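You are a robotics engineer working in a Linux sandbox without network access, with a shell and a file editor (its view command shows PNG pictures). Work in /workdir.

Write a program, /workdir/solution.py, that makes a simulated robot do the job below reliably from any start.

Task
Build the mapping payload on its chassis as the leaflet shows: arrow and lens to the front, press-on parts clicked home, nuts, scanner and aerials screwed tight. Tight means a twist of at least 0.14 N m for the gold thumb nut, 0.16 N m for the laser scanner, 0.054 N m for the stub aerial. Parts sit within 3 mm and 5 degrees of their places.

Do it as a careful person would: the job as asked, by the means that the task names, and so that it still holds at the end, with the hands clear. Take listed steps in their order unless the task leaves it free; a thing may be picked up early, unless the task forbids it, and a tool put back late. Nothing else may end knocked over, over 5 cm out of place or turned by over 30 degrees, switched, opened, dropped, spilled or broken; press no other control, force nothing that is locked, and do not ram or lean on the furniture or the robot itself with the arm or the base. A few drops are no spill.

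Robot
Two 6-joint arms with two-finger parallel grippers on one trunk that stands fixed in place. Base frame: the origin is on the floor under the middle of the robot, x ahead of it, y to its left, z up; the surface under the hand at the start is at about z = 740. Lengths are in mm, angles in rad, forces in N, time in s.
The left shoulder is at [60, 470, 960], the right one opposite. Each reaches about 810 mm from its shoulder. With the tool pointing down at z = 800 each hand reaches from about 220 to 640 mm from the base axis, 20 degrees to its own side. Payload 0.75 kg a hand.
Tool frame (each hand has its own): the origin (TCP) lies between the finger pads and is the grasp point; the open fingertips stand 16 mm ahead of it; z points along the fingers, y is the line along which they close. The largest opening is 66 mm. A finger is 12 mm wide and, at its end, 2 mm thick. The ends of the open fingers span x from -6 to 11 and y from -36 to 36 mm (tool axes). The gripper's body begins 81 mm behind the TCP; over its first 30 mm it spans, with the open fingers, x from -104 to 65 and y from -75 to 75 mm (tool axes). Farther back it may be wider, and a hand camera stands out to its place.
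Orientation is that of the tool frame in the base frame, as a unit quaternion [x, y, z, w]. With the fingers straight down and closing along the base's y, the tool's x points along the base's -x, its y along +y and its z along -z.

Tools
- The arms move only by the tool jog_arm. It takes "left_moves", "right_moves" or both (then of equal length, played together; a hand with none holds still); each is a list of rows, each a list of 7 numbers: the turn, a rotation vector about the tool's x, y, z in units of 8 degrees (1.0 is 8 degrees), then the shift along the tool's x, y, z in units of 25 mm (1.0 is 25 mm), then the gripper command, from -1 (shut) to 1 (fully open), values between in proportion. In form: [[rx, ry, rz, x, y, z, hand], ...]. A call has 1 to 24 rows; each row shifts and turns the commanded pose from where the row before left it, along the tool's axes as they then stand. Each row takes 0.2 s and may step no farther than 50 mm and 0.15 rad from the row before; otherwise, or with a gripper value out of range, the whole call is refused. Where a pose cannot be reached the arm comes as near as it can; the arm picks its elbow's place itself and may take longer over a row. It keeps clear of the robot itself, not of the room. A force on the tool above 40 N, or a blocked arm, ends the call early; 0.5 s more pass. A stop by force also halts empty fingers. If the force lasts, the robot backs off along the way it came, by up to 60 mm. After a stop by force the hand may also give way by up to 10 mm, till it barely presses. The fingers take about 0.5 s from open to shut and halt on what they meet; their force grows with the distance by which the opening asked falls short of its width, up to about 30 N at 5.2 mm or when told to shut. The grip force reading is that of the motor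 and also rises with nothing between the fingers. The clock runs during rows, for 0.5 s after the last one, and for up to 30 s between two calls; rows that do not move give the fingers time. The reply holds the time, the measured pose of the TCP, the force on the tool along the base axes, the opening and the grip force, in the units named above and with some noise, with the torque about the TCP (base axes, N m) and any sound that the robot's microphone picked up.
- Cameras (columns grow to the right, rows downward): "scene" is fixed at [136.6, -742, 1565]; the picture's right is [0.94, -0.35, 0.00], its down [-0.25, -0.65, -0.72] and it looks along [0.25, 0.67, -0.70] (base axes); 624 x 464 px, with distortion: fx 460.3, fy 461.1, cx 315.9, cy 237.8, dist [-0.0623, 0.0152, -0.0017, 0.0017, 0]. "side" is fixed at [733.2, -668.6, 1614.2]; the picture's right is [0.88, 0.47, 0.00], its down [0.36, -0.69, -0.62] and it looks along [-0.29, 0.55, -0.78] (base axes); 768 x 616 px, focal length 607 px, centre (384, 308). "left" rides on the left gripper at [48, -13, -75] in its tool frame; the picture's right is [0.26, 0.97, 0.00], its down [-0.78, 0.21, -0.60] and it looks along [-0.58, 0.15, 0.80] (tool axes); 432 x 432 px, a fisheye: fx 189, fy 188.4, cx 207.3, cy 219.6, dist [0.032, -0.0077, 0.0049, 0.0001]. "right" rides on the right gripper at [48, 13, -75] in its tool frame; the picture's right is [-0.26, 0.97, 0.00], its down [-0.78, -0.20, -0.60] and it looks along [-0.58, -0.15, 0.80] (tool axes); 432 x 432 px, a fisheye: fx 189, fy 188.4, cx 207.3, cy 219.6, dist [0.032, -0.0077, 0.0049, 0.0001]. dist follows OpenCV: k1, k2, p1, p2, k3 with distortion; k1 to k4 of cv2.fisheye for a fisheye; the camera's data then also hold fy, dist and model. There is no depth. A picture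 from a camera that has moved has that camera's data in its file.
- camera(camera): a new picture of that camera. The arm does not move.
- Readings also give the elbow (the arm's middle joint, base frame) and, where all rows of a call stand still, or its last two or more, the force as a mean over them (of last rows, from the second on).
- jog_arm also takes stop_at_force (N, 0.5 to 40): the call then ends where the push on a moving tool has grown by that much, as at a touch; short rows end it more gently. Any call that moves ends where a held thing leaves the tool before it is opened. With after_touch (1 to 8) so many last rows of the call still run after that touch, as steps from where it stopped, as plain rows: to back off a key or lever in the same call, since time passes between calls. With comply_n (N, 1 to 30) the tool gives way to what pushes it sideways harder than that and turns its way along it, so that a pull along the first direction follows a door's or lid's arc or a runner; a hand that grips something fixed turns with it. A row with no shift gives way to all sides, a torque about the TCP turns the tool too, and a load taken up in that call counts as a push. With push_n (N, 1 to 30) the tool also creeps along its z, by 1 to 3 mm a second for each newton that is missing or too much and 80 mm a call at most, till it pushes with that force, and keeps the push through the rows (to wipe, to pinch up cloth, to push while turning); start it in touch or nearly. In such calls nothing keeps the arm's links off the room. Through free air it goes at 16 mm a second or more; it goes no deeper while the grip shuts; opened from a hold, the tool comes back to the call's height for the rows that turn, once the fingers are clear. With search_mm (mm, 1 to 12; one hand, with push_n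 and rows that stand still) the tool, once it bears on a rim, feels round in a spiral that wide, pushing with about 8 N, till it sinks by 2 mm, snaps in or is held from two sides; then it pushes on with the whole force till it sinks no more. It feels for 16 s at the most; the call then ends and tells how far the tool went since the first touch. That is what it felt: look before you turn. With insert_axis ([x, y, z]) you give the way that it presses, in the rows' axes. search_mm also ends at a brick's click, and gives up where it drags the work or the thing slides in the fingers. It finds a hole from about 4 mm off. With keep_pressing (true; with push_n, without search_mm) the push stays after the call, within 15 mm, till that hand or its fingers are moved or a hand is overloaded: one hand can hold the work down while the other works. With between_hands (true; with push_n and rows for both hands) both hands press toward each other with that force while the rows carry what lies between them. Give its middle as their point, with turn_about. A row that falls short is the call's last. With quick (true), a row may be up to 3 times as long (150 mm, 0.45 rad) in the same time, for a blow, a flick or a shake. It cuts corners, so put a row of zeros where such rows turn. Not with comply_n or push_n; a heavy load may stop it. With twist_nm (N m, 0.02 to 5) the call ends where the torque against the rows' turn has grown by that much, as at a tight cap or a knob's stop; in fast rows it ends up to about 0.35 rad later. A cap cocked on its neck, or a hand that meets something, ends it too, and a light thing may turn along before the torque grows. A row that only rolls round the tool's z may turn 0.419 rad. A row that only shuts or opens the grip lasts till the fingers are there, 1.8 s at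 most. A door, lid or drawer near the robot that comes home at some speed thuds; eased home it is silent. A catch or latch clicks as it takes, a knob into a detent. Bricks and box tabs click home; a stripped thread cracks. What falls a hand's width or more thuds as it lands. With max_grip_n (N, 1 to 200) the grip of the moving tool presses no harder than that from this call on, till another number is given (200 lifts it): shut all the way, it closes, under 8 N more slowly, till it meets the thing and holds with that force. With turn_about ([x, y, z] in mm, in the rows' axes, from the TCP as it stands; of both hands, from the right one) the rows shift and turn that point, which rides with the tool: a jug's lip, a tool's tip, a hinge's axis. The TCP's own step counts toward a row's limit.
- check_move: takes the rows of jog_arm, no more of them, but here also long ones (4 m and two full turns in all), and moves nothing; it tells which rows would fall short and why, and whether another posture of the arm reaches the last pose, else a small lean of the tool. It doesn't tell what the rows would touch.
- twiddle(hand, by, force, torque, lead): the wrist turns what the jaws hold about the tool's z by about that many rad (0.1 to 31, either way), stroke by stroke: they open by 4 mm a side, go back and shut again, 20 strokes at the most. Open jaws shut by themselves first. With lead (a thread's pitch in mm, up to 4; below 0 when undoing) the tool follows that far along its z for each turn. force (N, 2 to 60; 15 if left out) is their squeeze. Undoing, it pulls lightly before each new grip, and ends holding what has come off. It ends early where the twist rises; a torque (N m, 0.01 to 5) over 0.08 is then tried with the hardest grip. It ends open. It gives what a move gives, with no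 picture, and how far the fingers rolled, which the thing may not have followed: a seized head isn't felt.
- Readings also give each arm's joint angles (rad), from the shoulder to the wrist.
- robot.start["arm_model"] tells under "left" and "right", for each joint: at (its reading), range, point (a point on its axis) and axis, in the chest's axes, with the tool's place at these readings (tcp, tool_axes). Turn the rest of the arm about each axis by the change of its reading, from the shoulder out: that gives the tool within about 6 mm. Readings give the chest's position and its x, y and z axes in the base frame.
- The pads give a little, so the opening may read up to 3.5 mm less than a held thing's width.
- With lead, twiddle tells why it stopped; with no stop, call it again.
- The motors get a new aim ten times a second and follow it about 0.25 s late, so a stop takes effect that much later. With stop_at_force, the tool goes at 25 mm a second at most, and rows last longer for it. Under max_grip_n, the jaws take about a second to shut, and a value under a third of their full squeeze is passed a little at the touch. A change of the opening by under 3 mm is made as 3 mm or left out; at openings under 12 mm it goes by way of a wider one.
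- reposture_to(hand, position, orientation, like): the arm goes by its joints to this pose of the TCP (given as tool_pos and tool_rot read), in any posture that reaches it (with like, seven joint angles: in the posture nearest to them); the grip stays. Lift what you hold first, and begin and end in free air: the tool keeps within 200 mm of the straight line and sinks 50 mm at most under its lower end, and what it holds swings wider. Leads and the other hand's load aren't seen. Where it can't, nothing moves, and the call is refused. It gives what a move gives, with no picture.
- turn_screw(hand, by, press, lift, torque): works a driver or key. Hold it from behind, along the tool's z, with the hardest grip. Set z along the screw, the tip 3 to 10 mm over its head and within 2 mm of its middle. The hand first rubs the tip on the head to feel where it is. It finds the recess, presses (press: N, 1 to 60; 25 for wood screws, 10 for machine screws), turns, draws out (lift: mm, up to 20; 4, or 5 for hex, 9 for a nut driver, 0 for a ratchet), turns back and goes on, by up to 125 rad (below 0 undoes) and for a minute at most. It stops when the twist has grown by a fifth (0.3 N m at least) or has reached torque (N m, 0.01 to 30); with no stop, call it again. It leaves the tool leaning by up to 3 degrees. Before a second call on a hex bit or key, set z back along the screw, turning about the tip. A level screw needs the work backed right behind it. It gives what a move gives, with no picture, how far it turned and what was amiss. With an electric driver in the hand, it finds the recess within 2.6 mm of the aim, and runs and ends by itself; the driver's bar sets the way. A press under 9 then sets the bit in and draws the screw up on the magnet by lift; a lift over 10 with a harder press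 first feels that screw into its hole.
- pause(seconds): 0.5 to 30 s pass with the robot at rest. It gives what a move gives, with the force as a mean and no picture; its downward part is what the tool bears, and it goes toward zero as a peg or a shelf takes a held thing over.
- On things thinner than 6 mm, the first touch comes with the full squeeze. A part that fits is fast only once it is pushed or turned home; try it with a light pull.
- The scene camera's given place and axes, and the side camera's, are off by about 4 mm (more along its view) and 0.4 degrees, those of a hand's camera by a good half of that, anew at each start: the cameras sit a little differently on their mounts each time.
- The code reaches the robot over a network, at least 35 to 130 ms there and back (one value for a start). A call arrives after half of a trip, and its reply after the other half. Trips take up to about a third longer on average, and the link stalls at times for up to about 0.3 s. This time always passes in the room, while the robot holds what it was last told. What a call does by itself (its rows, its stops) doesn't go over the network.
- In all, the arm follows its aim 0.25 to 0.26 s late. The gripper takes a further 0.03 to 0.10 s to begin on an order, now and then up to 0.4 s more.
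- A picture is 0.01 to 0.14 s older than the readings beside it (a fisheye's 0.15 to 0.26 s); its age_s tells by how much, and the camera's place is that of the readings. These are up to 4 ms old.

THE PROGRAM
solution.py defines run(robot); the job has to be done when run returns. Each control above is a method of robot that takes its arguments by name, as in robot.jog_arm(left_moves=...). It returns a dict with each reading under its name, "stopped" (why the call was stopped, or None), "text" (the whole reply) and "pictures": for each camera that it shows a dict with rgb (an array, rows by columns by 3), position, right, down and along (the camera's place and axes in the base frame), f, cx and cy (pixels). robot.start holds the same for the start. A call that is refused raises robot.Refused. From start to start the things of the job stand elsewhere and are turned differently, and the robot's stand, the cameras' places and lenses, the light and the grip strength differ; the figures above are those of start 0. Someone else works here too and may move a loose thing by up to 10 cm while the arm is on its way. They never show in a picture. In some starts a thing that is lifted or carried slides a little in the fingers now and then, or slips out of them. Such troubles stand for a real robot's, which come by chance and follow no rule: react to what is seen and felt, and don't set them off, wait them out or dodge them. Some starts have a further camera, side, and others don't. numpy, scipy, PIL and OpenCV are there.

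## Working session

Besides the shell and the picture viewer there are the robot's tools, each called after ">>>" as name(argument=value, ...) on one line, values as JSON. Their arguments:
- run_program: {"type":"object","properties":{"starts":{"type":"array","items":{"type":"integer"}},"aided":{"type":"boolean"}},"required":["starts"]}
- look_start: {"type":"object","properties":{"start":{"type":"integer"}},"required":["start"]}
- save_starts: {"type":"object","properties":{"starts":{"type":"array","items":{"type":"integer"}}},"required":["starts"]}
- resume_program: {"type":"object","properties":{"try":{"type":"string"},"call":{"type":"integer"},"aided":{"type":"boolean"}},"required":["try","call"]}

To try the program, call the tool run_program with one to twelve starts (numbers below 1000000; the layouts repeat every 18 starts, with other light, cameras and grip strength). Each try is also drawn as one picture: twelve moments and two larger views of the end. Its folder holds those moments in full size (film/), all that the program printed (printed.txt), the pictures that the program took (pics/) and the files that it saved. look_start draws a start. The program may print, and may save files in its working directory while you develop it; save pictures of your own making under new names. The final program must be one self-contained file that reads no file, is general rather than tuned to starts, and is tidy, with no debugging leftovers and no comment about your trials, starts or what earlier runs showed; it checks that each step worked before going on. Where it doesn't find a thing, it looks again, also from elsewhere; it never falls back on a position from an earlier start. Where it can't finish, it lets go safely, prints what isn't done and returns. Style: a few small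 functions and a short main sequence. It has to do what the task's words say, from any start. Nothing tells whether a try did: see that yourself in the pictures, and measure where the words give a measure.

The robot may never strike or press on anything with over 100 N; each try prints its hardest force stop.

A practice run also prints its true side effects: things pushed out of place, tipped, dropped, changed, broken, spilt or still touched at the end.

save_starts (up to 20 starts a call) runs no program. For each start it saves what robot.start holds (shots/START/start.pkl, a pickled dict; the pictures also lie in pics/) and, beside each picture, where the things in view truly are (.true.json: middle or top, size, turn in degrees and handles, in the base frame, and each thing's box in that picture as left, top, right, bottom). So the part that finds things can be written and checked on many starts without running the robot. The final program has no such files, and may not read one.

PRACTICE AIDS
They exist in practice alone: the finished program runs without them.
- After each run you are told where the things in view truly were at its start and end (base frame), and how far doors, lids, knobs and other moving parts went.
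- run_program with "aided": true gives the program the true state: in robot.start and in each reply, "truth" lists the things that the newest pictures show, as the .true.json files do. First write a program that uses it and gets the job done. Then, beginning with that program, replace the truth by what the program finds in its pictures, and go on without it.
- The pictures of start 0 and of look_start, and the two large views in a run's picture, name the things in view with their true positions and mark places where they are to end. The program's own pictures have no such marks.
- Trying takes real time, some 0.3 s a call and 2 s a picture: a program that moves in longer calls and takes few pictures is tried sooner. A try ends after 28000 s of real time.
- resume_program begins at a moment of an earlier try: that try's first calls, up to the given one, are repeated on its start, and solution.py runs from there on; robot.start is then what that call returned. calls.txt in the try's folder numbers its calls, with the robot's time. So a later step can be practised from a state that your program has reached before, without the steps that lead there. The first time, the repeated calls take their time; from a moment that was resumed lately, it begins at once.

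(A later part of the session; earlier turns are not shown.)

```bash
cd /workdir && cat src/a_geometry.py src/b_parts.py
```

```text
import collections
import contextlib
import functools
import itertools

import cv2
import numpy as np
from scipy.spatial import ConvexHull, cKDTree
from scipy.spatial.transform import Rotation

cv2.setNumThreads(1)

# ----------------------------------------------------------------------------
# Rigid motions: poses are 4 x 4 matrices in mm, small motions are (shift, turn)
# ----------------------------------------------------------------------------

UP = np.array([0.0, 0.0, 1.0])
TABLE_Z = 740.0


def shift(x=0.0, y=0.0, z=0.0):
    pose = np.eye(4)
    pose[:3, 3] = x, y, z
    return pose


def turn(axis, degrees):
    i, j = {"x": (1, 2), "y": (2, 0), "z": (0, 1)}[axis]
    pose = np.eye(4)
    pose[i, i] = pose[j, j] = np.cos(np.radians(degrees))
    pose[j, i] = np.sin(np.radians(degrees))
    pose[i, j] = -pose[j, i]
    return pose


def inverse(pose):
    out = np.eye(4)
    out[:3, :3] = pose[:3, :3].T
    out[:3, 3] = -pose[:3, 3] @ pose[:3, :3]
    return out


def carry(pose, points):
    return np.asarray(points) @ pose[:3, :3].T + pose[:3, 3]


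def motion(step):
    pose = shift(*step[:3])
    pose[:3, :3] = cv2.Rodrigues(np.array(step[3:], float))[0]
    return pose


def nudged(pose, step):
    """The pose shifted, and turned about its own origin, along the base axes."""
    out = motion(step)
    out[:3, :3] = out[:3, :3] @ pose[:3, :3]
    out[:3, 3] += pose[:3, 3]
    return out


def difference(start, end):
    """The step that nudges start into end."""
    spin = Rotation.from_matrix(end[:3, :3] @ start[:3, :3].T).as_rotvec()
    return np.r_[end[:3, 3] - start[:3, 3], spin]


def norm(vectors):
    return np.linalg.norm(vectors, axis=-1)


def unit(vectors):
    return vectors / (norm(vectors)[..., None] + 1e-12)


def heading(vector):
    return np.degrees(np.arctan2(vector[1], vector[0]))


def wrapped(degrees, period=360.0):
    return (degrees + period / 2) % period - period / 2


# ----------------------------------------------------------------------------
# Shapes: every thing is a union of convex solids
# ----------------------------------------------------------------------------

class Solid:
    """The convex hull of some points, with a paint (red, green, blue, gloss)."""

    def __init__(self, points, paint):
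        self.points, self.paint = np.array(points, float), np.array(paint, float)
        hull = ConvexHull(self.points)
        _, first, face = np.unique(hull.equations.round(4) + 0.0, axis=0, return_index=True, return_inverse=True)
        self.planes = hull.equations[first]
        i, k = np.nonzero(face[:, None] < face[hull.neighbors])
        self.edges = np.stack([hull.simplices[i, (k + 1) % 3], hull.simplices[i, (k + 2) % 3]], 1)
        self.sides = hull.equations[np.stack([i, hull.neighbors[i, k]], 1), :3]
        self.centre = (self.points.min(0) + self.points.max(0)) / 2
        self.radius = norm(self.points - self.centre).max()

    def at(self, pose):
        return Solid(carry(pose, self.points), self.paint)


def span(size):
    return size if isinstance(size, tuple) else (-size / 2, size / 2)


def box(x, y, z, paint):
    """Each measure is a (from, to) pair, or a length about zero."""
    return Solid(list(itertools.product(span(x), span(y), span(z))), paint)


def ring(radius, count, x=0.0, y=0.0):
    angles = np.arange(count) * 2 * np.pi / count
    return np.c_[x + radius * np.cos(angles), y + radius * np.sin(angles)]


def lathe(profile, paint, x=0.0, y=0.0, count=20):
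    """A solid of revolution about z from (radius, height) pairs."""
    return Solid([(*p, z) for radius, z in profile for p in ring(radius, count, x, y)], paint)


def rod(diameter, z, paint, x=0.0, y=0.0, count=16):
    return lathe([(diameter / 2, z[0]), (diameter / 2, z[1])], paint, x, y, count)


def ball(diameter, z, paint):
    angles = np.radians(np.arange(-80, 81, 20))
    return lathe([(0.503 * diameter * np.cos(a), z + 0.503 * diameter * np.sin(a)) for a in angles], paint)


def mark(outline, z, paint):
    """A flat convex figure printed on a level face."""
    return Solid([(*p, z + 0.05) for p in outline] + [(*np.mean(outline, 0), z - 0.5)], paint)


def oblong(x, y):
    return list(itertools.product(span(x), span(y)))


class Shape:
    def __init__(self, *groups):
        self.solids = [s for group in groups for s in (group if isinstance(group, list) else [group])]
        self.points = np.vstack([s.points for s in self.solids])
        starts = np.cumsum([0] + [len(s.points) for s in self.solids])
        self.edges = np.vstack([s.edges + start for s, start in zip(self.solids, starts)])
        self.sides = np.vstack([s.sides for s in self.solids])
        self.owner = np.concatenate([[i] * len(s.edges) for i, s in enumerate(self.solids)])
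        self.sharp = (self.sides[:, 0] * self.sides[:, 1]).sum(1) < 0.77
        self.centres = np.array([s.centre for s in self.solids])
        self.radii = np.array([s.radius for s in self.solids])
        self.paints = np.array([s.paint for s in self.solids])
        self.low, self.high = self.points.min(0), self.points.max(0)
        self.centre = (self.low + self.high) / 2
        self.radius = norm(self.points - self.centre).max()

    def distance(self, points):
        """About how far each point lies outside the shape; below zero inside."""
        found = np.full(len(points), 50.0)
        near = norm(points[:, None] - self.centres) < self.radii + 15
        for i in np.flatnonzero(near.any(0)):
            planes = self.solids[i].planes
            found[near[:, i]] = np.minimum(found[near[:, i]], (points[near[:, i]] @ planes[:, :3].T + planes[:, 3]).max(1))
        return found

    def skin(self):
        """Points a few mm apart along the edges."""
        a, b = self.points[self.edges[:, 0]], self.points[self.edges[:, 1]]
        points = np.vstack([np.linspace(p, q, int(norm(p - q) / 3) + 2) for p, q in zip(a, b)])
        outermost = np.argsort(-norm(points - self.centre))
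        return points[outermost[np.unique((points[outermost] / 2.5).round(), axis=0, return_index=True)[1]]]

    def cast(self, eye, rays):
        """For each ray from eye: the distance to the first face, its solid and its normal."""
        depth, solid, normal = np.full(len(rays), np.inf), np.full(len(rays), -1), np.zeros((len(rays), 3))
        offsets = self.centres - eye
        reach = (offsets ** 2).sum(1) - self.radii ** 2
        passes = rays @ offsets.T > np.where(reach > 0, np.sqrt(np.abs(reach)), -np.inf)
        for i in np.flatnonzero(passes.any(0)):
            chosen, planes = np.flatnonzero(passes[:, i]), self.solids[i].planes
            rate = rays[chosen] @ planes[:, :3].T + 1e-12
            cross = -(planes[:, :3] @ eye + planes[:, 3]) / rate
            entries = np.where(rate < 0, cross, -np.inf)
            face, entry = entries.argmax(1), entries.max(1)
            hit = (entry > 0) & (entry < np.where(rate > 0, cross, np.inf).min(1)) & (entry < depth[chosen])
            chosen = chosen[hit]
            depth[chosen], solid[chosen], normal[chosen] = entry[hit], i, planes[face[hit], :3]
        return depth, solid, normal

    def outline(self, eye, spacing):
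        """Points on the creases and rims that face eye, spacing rad apart: their edges and places on them."""
        a, b = self.points[self.edges[:, 0]], self.points[self.edges[:, 1]]
        facing = np.einsum("ijk,ik->ij", self.sides, eye - a) > 0
        shown = np.flatnonzero((facing[:, 0] != facing[:, 1]) | (facing[:, 0] & self.sharp))
        lengths = norm(unit(a[shown] - eye) - unit(b[shown] - eye)) / spacing
        ends = np.cumsum(lengths)
        ticks = np.arange(0.5, ends[-1])
        index = np.searchsorted(ends, ticks)
        return shown[index], (ends[index] - ticks) / lengths[index]


# ----------------------------------------------------------------------------
# The things of the job. A part's frame lies in the middle of its underside and
# is square to the chassis once the part is built in; the front is -x.
# ----------------------------------------------------------------------------

TABLE, ANYTHING = (150, 185, 160, 0.2), (120, 120, 120, 1.0)
GREY, STEEL, BLACK, HOLE = (112, 115, 110, 0.35), (150, 152, 150, 0.6), (42, 45, 42, 0.4), (25, 25, 22, 0.5)
WHITE, GOLD, YELLOW, BEIGE = (215, 222, 210, 0.2), (150, 132, 62, 0.6), (190, 165, 80, 0.3), (200, 200, 165, 0.25)
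RED, WINE, ORANGE, WOOD = (170, 62, 58, 0.4), (100, 22, 20, 0.4), (200, 132, 90, 0.35), (132, 114, 69, 0.25)
PEARL, PRINT = (188, 192, 182, 0.25), (205, 208, 196, 0.7)
BLUE, NAVY, LAMINATE, SLATE = (52, 88, 165, 0.25), (55, 68, 80, 0.3), (48, 72, 55, 0.4), (80, 84, 81, 0.35)

PLATE_Z = 26.0
DAMPER_PINS = [(x, y) for y in (96, -96) for x in (19, -19)]
POSTS = [(-56, 112, 34), (-56, -112, 62)]
AERIAL_STUDS = [(58, 62), (58, -62)]
DECK_STUDS = (56, -56)


def pocket(x, y, size, lengths, z, wall, paint):
    """Four walls round an opening of the given size."""
    sides = [box((size[0] / 2, size[0] / 2 + wall), lengths[1], z, paint).at(turn("z", a)) for a in (0, 180)]
    ends = [box(lengths[0], (size[1] / 2, size[1] / 2 + wall), z, paint).at(turn("z", a)) for a in (0, 180)]
    return [solid.at(shift(x, y)) for solid in sides + ends]


def chassis_shape():
    fittings = (
        [rod(4.4, (0, 5.8), STEEL, x, y, 10) for x, y in DAMPER_PINS]
        + [rod(d, z, GOLD, x, y, 12) for x, y in AERIAL_STUDS for d, z in ((11.7, (0, 3.7)), (6, (3.7, 11)))]
        + [rod(7.5, (0, height), BLACK, x, y, 12) for x, y, height in POSTS]
        + [rod(3, (height, height + 4.5), STEEL, x, y, 8) for x, y, height in POSTS]
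        + pocket(-54, 0, (12.8, 34.8), (12.8, 34.8), (0, 11.7), 3.1, RED)
        + [box((-68, 69), 243.4, (-3.5, 0), GREY)])
    return Shape([solid.at(shift(z=PLATE_Z)) for solid in fittings], box((-80, 79), 269.4, (0, 8), STEEL))


def deck_shape():
    return Shape(
        box(58, 212, (0, 3), STEEL), [rod(4.6, (3, 61.6), STEEL, 0, y, 10) for y in DECK_STUDS],
        pocket(0, 0, (46, 71.2), (31.8, 21), (3, 7.6), 2.8, BLACK), mark(oblong((14, 19), 50), 3, YELLOW),
        pocket(0, 79, (23, 20.8), (17.9, 16.5), (3, 7.5), 2.5, ORANGE),
        pocket(0, -78, (25, 23), (19.8, 17.9), (3, 7.5), 2.5, WHITE),
        [mark(ring(3.9, 12, x, y), 3, ANYTHING) for x, y in DAMPER_PINS])


def board_shape():
    return Shape(
        box(45, 70, (0, 6.4), LAMINATE), box(23.8, 23.8, (6.4, 9.3), WHITE),
        [box(28, (y - 5, y + 5), (6.4, 9.3), BLACK) for y in (26, -26)], [rod(3.1, (9.3, 16), STEEL, 0, y, 8) for y in (26, -26)],
        [mark(oblong((x - 2, x + 2), (y - 3, y + 3)), 7.7, BEIGE) for x in (18, -18) for y in (-30, -10, 10, 30)])


def sink_shape():
    tabs = [box((20.4, 22.8), (y - 3, y + 3), (2.4, 17.3), WINE).at(turn("z", a)) for y in (15, -15) for a in (0, 90, 180, 270)]
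    return Shape(box(45.6, 62, (0, 2.4), WINE), box(39.3, 39.5, (2.4, 13.3), WINE), tabs,
                 [mark(ring(2.2, 10, 0, y), 2.4, ANYTHING) for y in (26, -26)])


def camera_shape():
    forward = shift(-12, 0, 18) @ turn("y", -90)
    return Shape(box(23.6, 21, (0, 29.6), WHITE), [rod(d, z, BLACK).at(forward) for d, z in ((17, (0, 9)), (18.3, (9, 16.1)))])


def sensor_shape():
    arrow = [mark([(-8.4, 0), (0.2, 6), (0.2, -6)], 19.5, WHITE), mark(oblong((0.2, 7.4), 4.4), 19.5, WHITE)]
    return Shape(box(21.5, 19.6, (0, 19.5), ORANGE), arrow)


def bridge_shape():
    return Shape(box(47.8, 132, (42.2, 45.5), NAVY), rod(9.4, (45.5, 53), STEEL),
                 [rod(14.3, (0, 42.2), NAVY, 0, y) for y in DECK_STUDS], [mark(ring(2.9, 10, 0, y), 45.5, HOLE) for y in DECK_STUDS])


def leaflet_shape():
    lean = turn("y", 29)
    shape = Shape(box((0, 3), 420, (2, 312), PRINT).at(lean), box((0, 190), 420, (0, 2), PRINT))
    shape.skin = np.vstack([shape.skin, carry(lean, list(itertools.product([0], range(-210, 211, 14), range(0, 312, 14))))])
    return shape


SHAPES = {
    "leaflet": leaflet_shape(), "rack": Shape(box(32, 195, (0, 8), WOOD)),
    "cradle": Shape(box(42, 130, (0, 4), WOOD), [box(66, (y - 5, y + 5), (0, 12), WOOD) for y in (70, -70)]),
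    "chassis": chassis_shape(), "deck": deck_shape(), "board": board_shape(), "heat sink": sink_shape(),
    "camera": camera_shape(), "motion sensor": sensor_shape(), "bridge": bridge_shape(),
    "damper": Shape(rod(13.4, (0, 3.2), BLUE), ball(16, 8, BLUE), rod(13.4, (12.7, 16), BLUE), rod(6.5, (16, 21.2), BLUE, count=12),
                    mark(ring(2.5, 10), 0, HOLE).at(turn("x", 180))),
    "fan": Shape(box(39.6, 39.6, (0, 9.8), BLACK), mark(ring(6.8, 16), 10.3, WHITE)),
    "nut": Shape(rod(20, (3.1, 12.3), GOLD, count=24), rod(11, (0, 3.1), GOLD), mark(ring(2.6, 10), 12.3, HOLE)),
    "scanner": Shape(rod(56, (0, 18.3), STEEL, count=36), rod(51.4, (18.3, 41.4), HOLE, count=36),
                     lathe([(27.4, 41.4), (27.4, 48.1), (24.9, 51)], SLATE, count=36)),
    "marker": Shape(ball(18, 12, PEARL), rod(9, (0, 4.5), BLACK)),
    "drive": Shape(box(11, 33.6, (0, 43.7), RED), mark(oblong((21.3, 36.7), 27.5), 5.5, WHITE).at(turn("y", -90))),
    "aerial": Shape(rod(13.5, (0, 9.2), GOLD, count=12), lathe([(6.65, 9.2), (6.65, 38.6), (5.2, 41)], BLACK, count=12),
                    lathe([(5.2, 41), (4.15, 75.4), (2.6, 77)], BLACK, count=12)),
}


@functools.lru_cache(None)
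def squashed_damper(gap):
    return Shape([solid.at(np.diag([1, min((gap + 1.3) / 16, 1), 1, 1])) for solid in SHAPES["damper"].solids])


# The turn about z after which a part looks the same again; 0 for round ones.
SYMMETRY = {"damper": 0, "nut": 0, "scanner": 0, "marker": 0, "aerial": 0, "fan": 90, "board": 180, "heat sink": 180, "bridge": 180,
            "rack": 180, "cradle": 180}

# Parts that come lying on their side: their pose over a spot of the table.
LYING = {
    "damper": shift(-8, 0, 8) @ turn("y", 90),
    "camera": shift(0, -15, 11) @ turn("x", -90),
    "drive": shift(-22, 0, 6) @ turn("y", 90),
}

# The hand, in its tool frame.
TIP, PAD = np.array([4.0, 0.0, 16.0]), np.array([4.0, 0.0, 11.0])
MOUNT = {side: shift(47.65, 12.6 * sign, -74.65) for side, sign in (("left", -1), ("right", 1))}
MOUNT["left"][:3, :3] = Rotation.from_matrix([[0.2562, -0.7755, -0.577], [0.9666, 0.2055, 0.153], [0, -0.597, 0.8023]]).as_matrix()
MOUNT["right"][:3, :3] = MOUNT["left"][:3, :3] * [[-1, 1, 1], [1, -1, -1], [-1, 1, 1]]


def finger_piece(outline, y):
    """A piece of a finger from its outline in x and z; the finger tapers toward its tip."""
    return Solid([(x, np.sign(y) * (abs(y) + np.interp(z, (-55, -38.2, 16), face)), z) for x, z in outline
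                  for face in ((6.7, 5, -0.34), (24.4, 22.4, 0.8))], BLACK)


@functools.lru_cache(None)
def fingers_shape(gap):
    """The fingers as a camera sees them."""
    knuckle = [(21.9 + 6.9 * np.cos(a), -50.3 + 6.9 * np.sin(a)) for a in np.radians(np.arange(-90, 46, 22.5))]
    outlines = [
        [(-0.4, 16), (9.2, 16), (2.2, 1.2), (-11, -38.2), (-20.6, -38.2)],
        [(-11, -38.2), (-20.6, -38.2), (-26.9, -55.2), (-16.7, -55.2)],
        [(-0.4, 16), (9.2, 16), (20.2, -38.2), (10, -38.2), (2.2, 1.2)],
        [(20.2, -38.2), (10, -38.2), (14.2, -46.2)] + knuckle,
        oblong((-17.3, 22.1), (-79.6, -55.2))]
    return Shape([finger_piece(outline, y) for outline in outlines for y in (gap / 2 + 1e-3, -gap / 2 - 1e-3)],
                 box((-25, 17.4), 150, (-98, -76.2), BLACK))


@functools.lru_cache(None)
def hand_shape(side, gap):
    """All the room that a hand takes up."""
    outlines = [[(-1, 16), (9.5, 16), (20.5, -38.2), (-21, -38.2)], [(20.5, -38.2), (-21, -38.2), (30, -50), (-28, -55), (25, -76), (-20, -76)]]
    camera = [(20, -84), (20, -98), (38, -76), (56, -68), (68, -82), (52, -97)]
    bracket = [(-104, -97), (-112, -124), (-70, -142), (-30, -132), (-30, -110)]
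    return Shape([finger_piece(outline, y) for outline in outlines for y in (gap / 2 + 1e-3, -gap / 2 - 1e-3)],
                 box((-24, 24), 152, (-100, -74), BLACK), rod(80, (-225, -128), BLACK, count=8),
                 Solid([(x, MOUNT[side][1, 3] + y, z) for x, z in camera for y in (-12, 12)], BLACK),
                 Solid([(x, y, z) for x, z in bracket for y in (-23, 23)], BLACK))
```

```bash
cd /workdir && cat src/c_camera.py src/d_arm.py
```

```text
# ----------------------------------------------------------------------------
# Pictures, and how the edges of known shapes are found in them
# ----------------------------------------------------------------------------

class Picture:
    def __init__(self, data):
        self.pose = shift(*data["position"])
        self.pose[:3, :3] = Rotation.from_matrix(np.c_[data["right"], data["down"], data["along"]]).as_matrix()
        self.focal = np.array([data["f"], data.get("fy", data["f"])], float)
        self.middle = np.array([data["cx"], data["cy"]], float)
        self.dist = np.array(data.get("dist", [0] * 5), float)
        self.fisheye = data.get("model") == "fisheye"
        self.rgb = self.balanced(np.asarray(data["rgb"], np.float32))
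        self.smooth = cv2.GaussianBlur(self.rgb, (0, 0), 0.6)

    def slopes(self):
        """The colour steps of broad edges, to the right and downward."""
        return np.gradient(5.5 * cv2.GaussianBlur(self.rgb, (0, 0), 2), axis=(1, 0))

    @staticmethod
    def balanced(rgb):
        """The picture scaled so that the table has its usual green."""
        coarse = cv2.resize(rgb, None, fx=0.25, fy=0.25, interpolation=cv2.INTER_AREA).reshape(-1, 3)
        coarse = coarse[coarse[:, 1] > 50]
        green = (2 * coarse[:, 1] - coarse[:, 0] - coarse[:, 2]) / coarse[:, 1] if len(coarse) else np.zeros(0)
        if len(green) < 50 or np.percentile(green, 97) < 0.08:
            return rgb
        table = np.median(coarse[green > 0.7 * np.percentile(green, 97)], 0)
        return rgb * (np.array(TABLE[:3]) / table).astype(np.float32)

    def project(self, points):
        """Pixels of points given in the base frame."""
        x, y, z = np.moveaxis((points - self.pose[:3, 3]) @ self.pose[:3, :3], -1, 0)
        if self.fisheye:
            radius = np.hypot(x, y) + 1e-9
            angle = np.arctan2(radius, z)
            scale = angle * np.polyval([*self.dist[::-1], 1], angle ** 2) / radius
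            return np.stack([x * scale, y * scale], -1) * self.focal + self.middle
        z = np.maximum(z, 0.5 * np.hypot(x, y) + 1e-6)
        return self.distorted(x / z, y / z) * self.focal + self.middle

    def distorted(self, x, y):
        k1, k2, p1, p2, k3 = self.dist
        r2 = x * x + y * y
        gain = np.polyval([k3, k2, k1, 1], r2)
        return np.stack([x * gain + 2 * p1 * x * y + p2 * (r2 + 2 * x * x),
                         y * gain + 2 * p2 * x * y + p1 * (r2 + 2 * y * y)], -1)

    def rays(self, pixels):
        """Unit directions of pixels in the base frame."""
        seen = (np.asarray(pixels, float) - self.middle) / self.focal
        if self.fisheye:
            radius = angle = norm(seen) + 1e-9
            for _ in range(6):
                angle = radius / np.polyval([*self.dist[::-1], 1], angle ** 2)
            local = np.concatenate([seen * (np.sin(angle) / radius)[..., None], np.cos(angle)[..., None]], -1)
        else:
            ideal = seen.copy()
            for _ in range(6):
                ideal += seen - self.distorted(ideal[..., 0], ideal[..., 1])
            local = unit(np.concatenate([ideal, np.ones_like(ideal[..., :1])], -1))
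        return local @ self.pose[:3, :3].T

    def shows(self, pixels, margin=3):
        size = np.array(self.rgb.shape[1::-1]) - 1
        inside = ((pixels > margin) & (pixels < size - margin)).all(-1)
        return inside & (norm(pixels - self.middle) < 216 - margin) if self.fisheye else inside

    def colours(self, pixels, image=None):
        """Colours at pixels given as an array of rows by columns by 2."""
        image = self.smooth if image is None else image
        return cv2.remap(image, pixels.astype(np.float32), None, cv2.INTER_LINEAR, borderMode=cv2.BORDER_REPLICATE)


def cast(scene, eye, rays):
    """What rays meet among (shape, pose) pairs: distance, index in scene (-1: table), solid, normal, paint."""
    depth, thing, solid = np.full(len(rays), np.inf), np.full(len(rays), -1), np.full(len(rays), -1)
    normal, paint = np.tile(UP, (len(rays), 1)), np.tile(np.array(TABLE, float), (len(rays), 1))
    spot = eye + rays * ((TABLE_Z - eye[2]) / np.minimum(rays[:, 2:], -1e-3))
    paint[(spot[:, 0] > 900) | (spot[:, 0] < 190) | (np.abs(spot[:, 1]) > 630)] = ANYTHING
    for i, (shape, pose) in enumerate(scene):
        offset = carry(pose, shape.centre) - eye
        reach = offset @ offset - shape.radius ** 2
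        chosen = np.flatnonzero(rays @ offset > (np.sqrt(reach) if reach > 0 else -np.inf))
        if len(chosen):
            found, index, face = shape.cast(carry(inverse(pose), eye), rays[chosen] @ pose[:3, :3])
            hit = found < depth[chosen]
            chosen = chosen[hit]
            depth[chosen], thing[chosen], solid[chosen] = found[hit], i, index[hit]
            normal[chosen], paint[chosen] = face[hit] @ pose[:3, :3].T, shape.paints[index[hit]]
    return depth, thing, solid, normal, paint


def lit(paint, normal):
    """The colour that a paint takes on a face under light from above."""
    return paint[..., :3] * (0.68 + 0.32 * normal[..., 2:])


class Edges:
    """The edges that one thing of a scene should show in a picture."""

    def __init__(self, picture, scene, index, most=350):
        shape, pose = scene[index]
        self.picture, eye, pixel = picture, picture.pose[:3, 3], 1 / picture.focal[0]
        edge, along = shape.outline(carry(inverse(pose), eye), 1.5 * pixel)
        a, b = shape.points[shape.edges[edge, 0]], shape.points[shape.edges[edge, 1]]
        self.edge, self.along, self.points, self.tangents = edge, along, a + (b - a) * along[:, None], unit(b - a)
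        self.keep(picture.shows(picture.project(carry(pose, self.points))))
        self.keep(thinned(len(self.points), 3 * most))
        sight = carry(pose, self.points) - eye
        across = unit(np.cross(self.tangents @ pose[:3, :3].T, sight)) * 0.35 * pixel
        rays = unit(np.vstack([unit(sight) + across, unit(sight) - across]))
        depth, thing, solid, normal, paint = (x.reshape(2, -1, *x.shape[1:]) for x in cast(scene, eye, rays))
        slack = 2 + 4 * pixel * norm(sight)
        own = (thing == index) & (solid == shape.owner[self.edge]) & (np.abs(depth - norm(sight)) < slack)
        alike = (paint[0] == paint[1]).all(1) & ((normal[0] * normal[1]).sum(1) > 0.85)
        self.sides = lit(paint, normal).swapaxes(0, 1)
        self.gloss = paint[..., 3].T * np.where(thing >= 0, 1.3 - 0.3 * normal[..., 2], 1).T
        self.keep(own.any(0) & (depth > norm(sight) - slack).all(0) & ~alike)
        self.keep(thinned(len(self.points), most))

    def keep(self, chosen):
        for name, value in vars(self).items():
            if isinstance(value, np.ndarray):
                setattr(self, name, value[chosen])

    def placed(self, pose):
        """Base points, pixels, normals in the picture, and pixels across the edge for each mm of shift."""
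        points, eye = carry(pose, self.points), self.picture.pose[:3, 3]
        tangents = self.tangents @ pose[:3, :3].T
        across = unit(np.cross(tangents, points - eye))
        pixels, ahead, aside = self.picture.project(points + 0.1 * np.stack([0 * across, tangents, across]))
        normals = unit((ahead - pixels)[:, ::-1] * [1, -1])
        gain = ((aside - pixels) * normals).sum(1, keepdims=True) * 10
        return points, pixels, normals * np.sign(gain), across * np.abs(gain)

    def likeness(self, steps):
        """How well colour steps (points by anything by 3) suit the paints on the two sides, from 0 to 1."""
        spread = self.sides * self.gloss[..., None]
        expected = self.sides[:, 0] - self.sides[:, 1]
        floor = 6 + 0.1 * norm(expected) + 60 * (self.gloss.max(1) >= 1)
        metric = np.linalg.inv(spread.swapaxes(1, 2) @ spread + floor[:, None, None] ** 2 * np.eye(3))
        pull = metric @ expected[..., None]
        square, mixed = ((steps @ metric) * steps).sum(-1), (steps @ pull)[..., 0]
        scale = np.clip(mixed / (square + 1e-9), 0.8, 2.5)
        misfit = scale ** 2 * square - 2 * scale * mixed + (expected * pull[..., 0]).sum(1, keepdims=True)
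        power = (steps ** 2).sum(-1)
        return power / (power + 20 ** 2) / (1 + misfit / 5) ** 2

    def search(self, pixels, normals, reach):
        """Up to four edges of the picture near each point: their offsets in pixels and their likeness."""
        offsets = np.arange(-reach - 1, reach + 1.1, 0.5)
        line = pixels[:, None] + offsets[:, None] * normals[:, None]
        aside = 0.8 * normals[:, None, ::-1] * [1, -1]
        profile = sum(self.picture.colours(line + k * aside) for k in (-1, 0, 1)) / 3
        steps = 3 * (profile[:, 2:] - profile[:, :-2])
        size = norm(steps)
        before, here, after = size[:, :-2], size[:, 1:-1], size[:, 2:]
        weight = self.likeness(steps[:, 1:-1]) * ((here > before) & (here >= after))
        place = offsets[2:-2] + 0.25 * (after - before) / np.maximum(2 * here - before - after, 1e-3)
        best = np.argsort(-weight / (1 + (offsets[2:-2] / reach) ** 2), 1)[:, :4]
        weight = np.take_along_axis(weight, best, 1)
        return np.where(weight > 0, np.take_along_axis(place, best, 1), 0), weight


def thinned(count, most):
    return np.linspace(0, count - 1, min(count, most)).astype(int)


def matched(places, weights, expected, width):
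    """The likeliest offset of each edge point and the trust in it, given a spread of width pixels."""
    odds = weights * np.exp(-0.5 * ((places - expected[:, None]) / width) ** 2)
    total = odds.sum(1)
    return (odds * places).sum(1) / (total + 1e-12), total / (total + 0.25)


# ----------------------------------------------------------------------------
# The arms: six joints each, counted the same way on both sides
# ----------------------------------------------------------------------------

SHOULDER = {"left": np.array([60.0, 470.0, 960.0]), "right": np.array([60.0, -470.0, 960.0])}
UPPER_ARM, FOREARM, HAND = np.array([59.5, 0.0, 300.0]), 300.0, 199.8
LINKS = [(0, 0, 0), (0, 0, 0), UPPER_ARM, (0, 0, FOREARM), (0, 0, 0), (0, 0, 0)]
AXES = "zyyzyz"
MASSES = [(1, 0.79, (20, 0, 206)), (2, 0.73, (0, 0, 187)), (5, 0.87, (-9, 0, 105))]
LOWEST = np.array([-2.0, -1.2, 0.42, -2.4, 0.2, -2.9])
HIGHEST = np.array([2.0, 1.17, 2.9, 2.4, 2.0, 2.9])
STIFFNESS = np.array([145.0, 160.0, 340.0, 55.0, 100.0, 10.0])


def frames(side, joints):
    """The frames of the six joints, then that of the tool."""
    out = [shift(*SHOULDER[side])]
    for link, axis, angle in zip(LINKS, AXES, np.degrees(joints)):
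        out.append(out[-1] @ shift(*link) @ turn(axis, angle))
    return out[1:] + [out[-1] @ shift(z=HAND)]


def tool_pose(side, joints):
    return frames(side, joints)[-1]


def jacobian(side, joints, point):
    """The shift of a point on the tool, and its turn, for each joint's turn."""
    chain = frames(side, joints)
    axes = np.array([frame[:3, "xyz".index(axis)] for frame, axis in zip(chain, AXES)])
    return np.c_[np.cross(axes, point - np.array(chain)[:6, :3, 3]), axes].T


def weight_torques(side, joints):
    chain = frames(side, joints)
    return sum(-9.81e-3 * mass * jacobian(side, joints, carry(chain[link], centre))[2] * (np.arange(6) <= link)
               for link, mass, centre in MASSES)


def solve(side, poses):
    """The joints, elbow up, for any number of tool poses; the arm is straight where it falls short."""
    x, y, z = np.moveaxis(poses[..., :3, 3] - HAND * poses[..., :3, 2] - SHOULDER[side], -1, 0)
    upper, crook = norm(UPPER_ARM), np.arctan2(UPPER_ARM[0], UPPER_ARM[2])
    bend = np.arccos(np.clip((x * x + y * y + z * z - upper ** 2 - FOREARM ** 2) / (2 * upper * FOREARM), -1, 1))
    waist = np.arctan2(y, x)
    rise = np.arctan2(np.hypot(x, y), z) - np.arctan2(FOREARM * np.sin(bend), upper + FOREARM * np.cos(bend))
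    forearm = Rotation.from_euler("ZY", np.stack([waist, rise + bend], -1).reshape(-1, 2)).as_matrix()
    wrist = forearm.reshape(*x.shape, 3, 3).swapaxes(-1, -2) @ poses[..., :3, :3]
    return np.stack([waist, rise - crook, bend + crook, np.arctan2(wrist[..., 1, 2], wrist[..., 0, 2]),
                     np.arccos(np.clip(wrist[..., 2, 2], -1, 1)), np.arctan2(wrist[..., 2, 1], -wrist[..., 2, 0])], -1)


def leeway(joints):
    """How far the joints are from the nearest limit."""
    return np.minimum(joints - LOWEST, HIGHEST - joints).min(-1)


def eased(count):
    """Fractions of a way, step by step, that gather speed at first and lose it at the end."""
    speeds = np.minimum(np.sin(np.pi * (np.arange(count) + 0.5) / count) * max(1, count / 10), 1)
    return np.cumsum(speeds) / speeds.sum()


class Setback(Exception):
    """A step did not go as meant; the part has to be found and tried anew."""


class Arm:
    """An arm as its motors read it. Its soft joints trail their aim; the lag is learnt and aimed off."""

    def __init__(self, robot, side):
        self.robot, self.side, self.clicks, self.opening = robot, side, 0, 66.0
        self.signs = np.array([1, 1, 1, 1, 1, 1] if side == "right" else [-1, 1, 1, -1, 1, -1])
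        self.read(robot.start)
        self.lag = np.c_[[0, 2, 0, 0, 0, 0], [2.8, 9, 6.5, 5, 4, 6]] / 1000
        self.lag_doubt = np.tile(np.diag([0.003, 0.002]) ** 2, (6, 1, 1))
        self.anchor()

    def read(self, reply):
        steps = np.delete(reply[f"{self.side}_joint angles"], 2) * self.signs
        tool = tool_pose(self.side, steps)
        slope = jacobian(self.side, steps, tool[:3, 3])[:3]
        miss = np.array(reply[f"{self.side}_tool_pos"]) - tool[:3, 3]
        self.joints = steps + slope.T @ np.linalg.solve(slope @ slope.T + 150 ** 2 * np.eye(3), miss)
        self.gap, self.stopped = reply[f"{self.side}_finger_gap"], reply.get("stopped")
        self.force = np.array(reply.get(f"{self.side}_mean force", reply[f"{self.side}_force"]))
        self.torque = np.array(reply[f"{self.side}_ft_torque"])
        self.listen(reply)

    def listen(self, reply):
        """Counts the parts that snap home, less those that pop out."""
        heard = str(reply.get("heard"))
        self.clicks += heard.count("snap") - heard.count("pop")

    def anchor(self):
        """Tells the arm outright to stay where it is; the rows only ever change its aim by steps."""
        self.goal, self.way = self.joints.copy(), np.zeros(6)
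        self.aim = self.aimed(self.joints, self.way)
        pose = tool_pose(self.side, self.aim)
        with contextlib.suppress(self.robot.Refused):
            self.read(self.robot.reposture_to(
                hand=self.side, position=pose[:3, 3].tolist(), orientation=Rotation.from_matrix(pose[:3, :3]).as_quat().tolist(),
                like=np.insert(self.aim * self.signs, 2, 0).tolist()))

    def send(self, aims, **options):
        """Aims the joints at each of aims in turn, a row each or more where the step is long."""
        rows, pose = [], tool_pose(self.side, self.aim)
        for aim in aims:
            whole = difference(pose, tool_pose(self.side, aim))
            count = int(max(norm(whole[:3]) / 45, norm(whole[3:]) / 0.142, np.abs(aim - self.aim).max() / 0.2)) + 1
            for joints in np.linspace(self.aim, aim, count + 1)[1:]:
                onward = tool_pose(self.side, joints)
                step = difference(np.eye(4), inverse(pose) @ onward)
                step /= max(1, norm(step[:3]) / 49.9, norm(step[3:]) / 0.1499)
                rows.append([*(step[3:] / np.radians(8)).tolist(), *(step[:3] / 25).tolist(), float(self.opening / 33 - 1)])
                pose = pose @ motion(step)
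            self.aim = np.array(aim)
        for first in range(0, len(rows), 24):
            self.read(self.robot.jog_arm(**{f"{self.side}_moves": rows[first:first + 24]}, **options))
            if self.stopped:
                self.aim, self.goal = self.joints.copy(), self.joints.copy()
                break

    def sag(self, joints, way):
        """The part of the lag that grows with the weight on each joint."""
        give = weight_torques(self.side, joints) / STIFFNESS
        return 0.47 * give - way * np.abs(give) * [0, 0.2, 0, 0, 0, 0]

    def aimed(self, joints, way):
        """The aim that brings the joints to rest there, each coming the given way."""
        return joints - self.sag(joints, way) - self.lag[:, 0] + self.lag[:, 1] * way

    def lead(self, points, rest=0, push=None):
        """Leads the joints through points, a row each. Without a push, which bends them, the way must be free."""
        start, aims = self.joints, []
        for before, point in zip([start, *points], points):
            self.way = np.where(np.abs(point - before) > 1e-4, np.sign(point - before), self.way)
            aims.append(self.aimed(point, self.way) + (0 if push is None else push))
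        self.goal = points[-1]
        self.send(aims + aims[-1:] * rest)
        if push is None and (self.stopped or np.abs(self.aim - self.joints).max() > 0.1):
            raise Setback(f"the {self.side} arm was held up")
        if push is None:
            self.learn(start)

    def follow(self, path, pace, rest=1, push=None):
        """Leads the joints along a path, easing in and out."""
        path = np.array([self.joints, *path])
        lengths = np.r_[0, np.cumsum(np.abs(np.diff(path, axis=0) * [1.5, 1.5, 1.2, 0.7, 0.8, 0.6]).max(1) + 1e-9)]
        marks = lengths[-1] * eased(int(lengths[-1] / pace) + 2)
        self.lead(np.stack([np.interp(marks, lengths, column) for column in path.T], 1), rest, push)

    def learn(self, start):
        """Updates each joint's middle lag and its friction from where it came to rest."""
        misses = self.joints - self.aim - self.sag(self.joints, self.way)
        for j, way in enumerate(self.way):
            doubt, slope = self.lag_doubt[j], np.array([1, -way])
            doubt += np.diag([0.004, 0.0015]) ** 2 * min(1.5 * np.abs(self.joints - start).max() + 0.04, 1.0)
            if abs(self.joints[j] - start[j]) > 0.001:
                gain = doubt @ slope / (slope @ doubt @ slope + 0.002 ** 2)
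                self.lag[j] += gain * np.clip(misses[j] - self.lag[j] @ slope, -0.015, 0.015)
                doubt -= np.outer(gain, slope @ doubt)

    def grip(self, opening, **options):
        self.opening = float(np.clip(opening, 0, 66))
        self.send([self.aim] * 2, **options)
```

```bash
cd /workdir && cat src/e_world.py
```

```text
# ----------------------------------------------------------------------------
# What the robot believes: one Kalman filter over the arms' errors and all poses
# ----------------------------------------------------------------------------

OFFSETS, GIVE, STRAY, CAMERA = slice(0, 6), slice(6, 12), slice(12, 18), slice(18, 24)
STRAY_SPREAD = np.array([0.001, 0.0012, 0.0015, 0.003, 0.003, 0.003])
ARM_SPREAD = np.r_[[0.015, 0.015, 0.02, 0.04, 0.035, 0.04], [0, 0.001, 0.002, 0.008, 0.008, 0], STRAY_SPREAD, [2.2] * 3, [0.004] * 3]
CHANCE = np.random.default_rng(1).normal(size=(1500, 6))


def spread(across, height, tilt, yaw):
    """The covariance of a pose from its errors in mm and degrees."""
    return np.diag([across, across, height, *np.radians([tilt, tilt, yaw])]) ** 2


def both(rotation):
    return np.kron(np.eye(2), rotation[:3, :3])


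def lever(arm):
    """Carries a small motion from one point of a body to another, arm away."""
    out = np.eye(6)
    out[:3, 3:] = np.cross(np.eye(3), arm).T
    return out


class Thing:
    """Something on the table, or in a hand; then its place is kept in the tool frame."""

    def __init__(self, kind, shape, pose, slot):
        self.kind, self.form, self.place, self.slot = kind, shape, pose, slot
        self.holder, self.lost, self.setbacks = None, False, 0

    @property
    def shape(self):
        return squashed_damper(max(round(self.holder.gap), 9)) if self.holder and self.kind == "damper" else self.form

    @property
    def pose(self):
        return self.holder.pose @ self.place if self.holder else self.place

    @property
    def centre(self):
        return carry(self.pose, self.shape.centre)


class Hand(Arm):
    """An arm with what the pictures have shown of its errors."""

    def __init__(self, robot, side, slot):
        self.slot, self.errors, self.load = slot, np.zeros(24), None
        super().__init__(robot, side)
        self.seen_at = self.joints.copy()

    def error(self, joints):
        return self.errors[OFFSETS] + self.errors[GIVE] * weight_torques(self.side, joints) + self.errors[STRAY]

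    def read(self, reply):
        super().read(reply)
        self.known = None

    def send(self, aims, **options):
        gap = self.gap
        super().send(aims, **options)
        if self.load and self.gap < min(1.5, gap / 2):
            thing = self.load
            thing.place, thing.holder, thing.lost, self.load = thing.pose, None, True, None
            raise Setback(f"the {thing.kind} slipped out of the fingers")

    @property
    def true_joints(self):
        return self.joints + self.error(self.joints)

    @property
    def pose(self):
        if self.known is None:
            self.known = tool_pose(self.side, self.true_joints)
        return self.known

    def joints_for(self, pose):
        joints = solve(self.side, pose)
        return joints - self.error(joints)


def located(picture, scene, index, doubt):
    """Fits a thing of the scene to the picture within its doubt: pose, quality, and the weighted edge equations."""
    shape, guess = scene[index]
    edges = Edges(picture, scene, index, 120)
    if len(edges.points) < 10:
        return guess, 0.0, None, None
    points, _, normals, gain = edges.placed(guess)
    slope = np.c_[gain, np.cross(points - guess[:3, 3], gain)]
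    blur = np.sqrt(((slope @ doubt) * slope).sum(1).mean())
    starts = [guess]
    if blur > 2:
        steps = CHANCE[:int(min(40 * blur ** 2, 1500))] @ np.linalg.cholesky(doubt).T
        moved = points[:, None] + steps[:, :3] + np.cross(steps[:, 3:], (points - guess[:3, 3])[:, None])
        pixels = picture.project(moved)
        rises = sum(picture.colours(pixels, image) * normals[:, None, k:k + 1] for k, image in enumerate(picture.slopes))
        starts += [nudged(guess, steps[k]) for k in np.argsort(-edges.likeness(rises).mean(0))[:3]]
    fits = [settled(picture, scene, index, start, doubt, blur > 1) for start in starts]
    return max(fits, key=lambda fit: fit[1])


def settled(picture, scene, index, pose, doubt, wide):
    shape, guess = scene[index]
    pull, scene = np.linalg.inv(doubt), list(scene)
    for reach, widths in [(6, (3, 2, 1.4)), (3, (1.4, 1, 0.7)), (2, (0.7, 0.6))][0 if wide else 1:]:
        scene[index] = shape, pose
        edges = Edges(picture, scene, index, int(np.clip(6 * shape.radius, 150, 450)))
        if len(edges.points) < 10:
            return pose, 0.0, None, None
        points, pixels, normals, gain = edges.placed(pose)
        places, weights = edges.search(pixels, normals, reach)
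        slope, step = np.c_[gain, np.cross(points - pose[:3, 3], gain)], np.zeros(6)
        for width in np.repeat(widths, 2):
            offsets, trust = matched(places, weights, slope @ step, width)
            weight = trust / (width ** 2 + (0.25 * norm(gain)) ** 2) / 3
            firm = (slope.T * weight) @ slope
            step = np.linalg.solve(firm + pull, (slope.T * weight) @ offsets + pull @ difference(pose, guess))
        pose = nudged(pose, step)
    return pose, trust.mean(), firm, (slope.T * weight) @ (offsets - slope @ step)


class World:
    def __init__(self, robot):
        self.robot, self.things, self.built, self.chassis, self.table = robot, [], [], None, None
        self.hands = [Hand(robot, side, slice(24 * i, 24 * i + 24)) for i, side in enumerate(SHOULDER)]
        self.doubt = np.diag(np.tile(ARM_SPREAD, 2) ** 2 + 1e-14)
        self.whims = np.random.default_rng(2)

    def add(self, kind, pose, doubt, shape=None):
        size = len(self.doubt)
        thing = Thing(kind, shape or SHAPES[kind], pose, slice(size, size + 6))
        self.doubt = np.pad(self.doubt, (0, 6))
        self.things.append(thing)
        self.reset(thing, pose, doubt)
        return thing

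    def reset(self, thing, pose, doubt, holder=None):
        """Starts anew with a thing at this pose in the base frame, on its own or held."""
        frame = inverse(holder.pose) if holder else np.eye(4)
        thing.place, thing.holder, thing.lost = frame @ pose, holder, False
        self.doubt[thing.slot], self.doubt[:, thing.slot] = 0, 0
        self.doubt[thing.slot, thing.slot] = both(frame) @ doubt @ both(frame).T

    def attach(self, thing, base, seat, doubt):
        """Fixes a thing at its seat on another, so that what is seen of one tells of both."""
        self.reset(thing, base.pose @ seat, doubt)
        link = lever(thing.pose[:3, 3] - base.pose[:3, 3])
        shared = link @ self.doubt[base.slot]
        self.doubt[thing.slot] += shared
        self.doubt[:, thing.slot] += shared.T
        self.doubt[thing.slot, thing.slot] += shared[:, base.slot] @ link.T

    def loosen(self, thing, slide, swivel):
        """Allows for a held part having slid (mm) and swivelled (degrees) between the pads."""
        link = lever(thing.place[:3, 3] - PAD)
        self.doubt[thing.slot, thing.slot] += link @ np.diag([slide, 0.1 * slide, slide, *np.radians(swivel * np.array([0.25, 1, 0.25]))]) ** 2 @ link.T

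    def between(self, thing, base):
        """The covariance of a thing's pose as against another's."""
        slope = self.thing_slope(thing) - lever(thing.pose[:3, 3] - base.pose[:3, 3]) @ self.thing_slope(base)
        return slope @ self.doubt @ slope.T

    def hand_slope(self, hand, point):
        """How a point that rides on a hand moves with the filter's state."""
        slope = np.zeros((6, len(self.doubt)))
        joints = jacobian(hand.side, hand.true_joints, point)
        slope[:, hand.slot][:, :18] = np.c_[joints, joints * weight_torques(hand.side, hand.joints), joints]
        return slope

    def thing_slope(self, thing):
        slope = self.hand_slope(thing.holder, thing.pose[:3, 3]) if thing.holder else np.zeros((6, len(self.doubt)))
        slope[:, thing.slot] = both(thing.holder.pose) if thing.holder else np.eye(6)
        return slope

    def camera_slope(self, hand, point):
        slope = self.hand_slope(hand, point)
        slope[:, hand.slot][:, CAMERA] = lever(point - self.camera_pose(hand)[:3, 3]) @ both(hand.pose)
        return slope

    @staticmethod
    def camera_pose(hand):
        return hand.pose @ nudged(MOUNT[hand.side], hand.errors[CAMERA])

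    def forget_stray(self):
        """The play in the joints is drawn anew as they move."""
        for hand in self.hands:
            kept = np.exp(-np.abs(hand.joints - hand.seen_at).max() / 0.3 - 0.01)
            slots = np.arange(len(self.doubt))[hand.slot][STRAY]
            self.doubt[slots] *= kept
            self.doubt[:, slots] *= kept
            self.doubt[slots, slots] += (1 - kept ** 2) * STRAY_SPREAD ** 2
            hand.errors[STRAY] *= kept
            hand.seen_at, hand.known = hand.joints.copy(), None

    def shoot(self, hand):
        reply = self.robot.camera(camera=hand.side)
        picture = Picture(reply["pictures"][hand.side])
        hand.listen(reply)
        hand.joints = solve(hand.side, picture.pose @ inverse(MOUNT[hand.side]))
        self.forget_stray()
        picture.hand, picture.pose = hand, self.camera_pose(hand)
        picture.moment = [(each.joints.copy(), each.gap) for each in self.hands]
        return picture

    @contextlib.contextmanager
    def recalled(self, picture):
        """For a while, the hands are thought to be where they were when a picture was taken."""
        def place(moment):
            for hand, (joints, gap) in zip(self.hands, moment):
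                hand.joints, hand.gap = joints, gap
            self.forget_stray()

        now = [(hand.joints, hand.gap) for hand in self.hands]
        place(picture.moment)
        picture.pose = self.camera_pose(picture.hand)
        yield
        place(now)

    @property
    def clicks(self):
        return sum(hand.clicks for hand in self.hands)

    @property
    def known(self):
        return [thing for thing in self.things if not thing.lost]

    def scene(self, hand):
        """The things that are known, then the looking hand's fingers, then the other hand."""
        other = self.hands[hand is self.hands[0]]
        return ([(thing.shape, thing.pose) for thing in self.known]
                + [(fingers_shape(round(hand.gap * 2) / 2), hand.pose), (hand_shape(other.side, round(other.gap)), other.pose)])

    def fit(self, picture, thing, start=None, learn=True):
        """Finds a thing (None: the fingers) near where it is believed to be, or near start, and learns from it. Returns the quality."""
        hand, scene = picture.hand, self.scene(picture.hand)
        picture.pose = self.camera_pose(hand)
        index = self.known.index(thing) if thing else len(scene) - 2
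        shape, pose = scene[index]
        slope = (self.thing_slope(thing) if thing else self.hand_slope(hand, pose[:3, 3])) - self.camera_slope(hand, pose[:3, 3])
        sight = carry(pose, shape.centre) - picture.pose[:3, 3]
        floor = spread(0.12, 0.12, 9 / shape.radius, 7 / shape.radius)
        floor[:3, :3] += np.outer(sight, sight) * ((0.1 + 0.001 * norm(sight)) / shape.radius) ** 2
        if start is None:
            found = located(picture, scene, index, slope @ self.doubt @ slope.T + floor)
        else:
            scene[index] = shape, start
            found = located(picture, scene, index, spread(7, 7, 2.5, 3))
        fitted, quality, firm, rest = found
        if not learn or quality < (0.18 if thing and thing.holder else 0.3):
            return quality
        sizes, axes = np.linalg.eigh(firm + 1e-6 * np.eye(6))
        root = (axes * np.sqrt(sizes)).T
        self.update(root @ slope, root @ difference(pose, fitted) + axes.T @ rest / np.sqrt(sizes), np.eye(6) + root @ floor @ root.T)
        return quality

    def fit_load(self, picture, thing):
        """Fits a held part, far from its last place in the fingers if it suits the picture better there."""
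        self.loosen(thing, 0.8, 2)
        kept, near = self.doubt.copy(), self.fit(picture, thing, learn=False)
        self.loosen(thing, 4, 12)
        far = self.fit(picture, thing, learn=False)
        note(self, "load", near, far)
        if far < near + 0.06:
            self.doubt = kept
        return self.fit(picture, thing)

    def update(self, slope, miss, noise):
        """A Kalman step; a measure far from what was expected counts for less."""
        expected = slope @ self.doubt @ slope.T
        self.surprise = miss @ np.linalg.solve(expected + noise, miss)
        gain = np.linalg.solve(expected + noise * max(1, self.surprise / 12), slope @ self.doubt).T
        change = gain @ miss
        self.doubt -= gain @ slope @ self.doubt
        self.doubt = (self.doubt + self.doubt.T) / 2
        for hand in self.hands:
            hand.errors += change[hand.slot]
            hand.known = None
        for thing in self.things:
            thing.place = nudged(thing.place, change[thing.slot])
```

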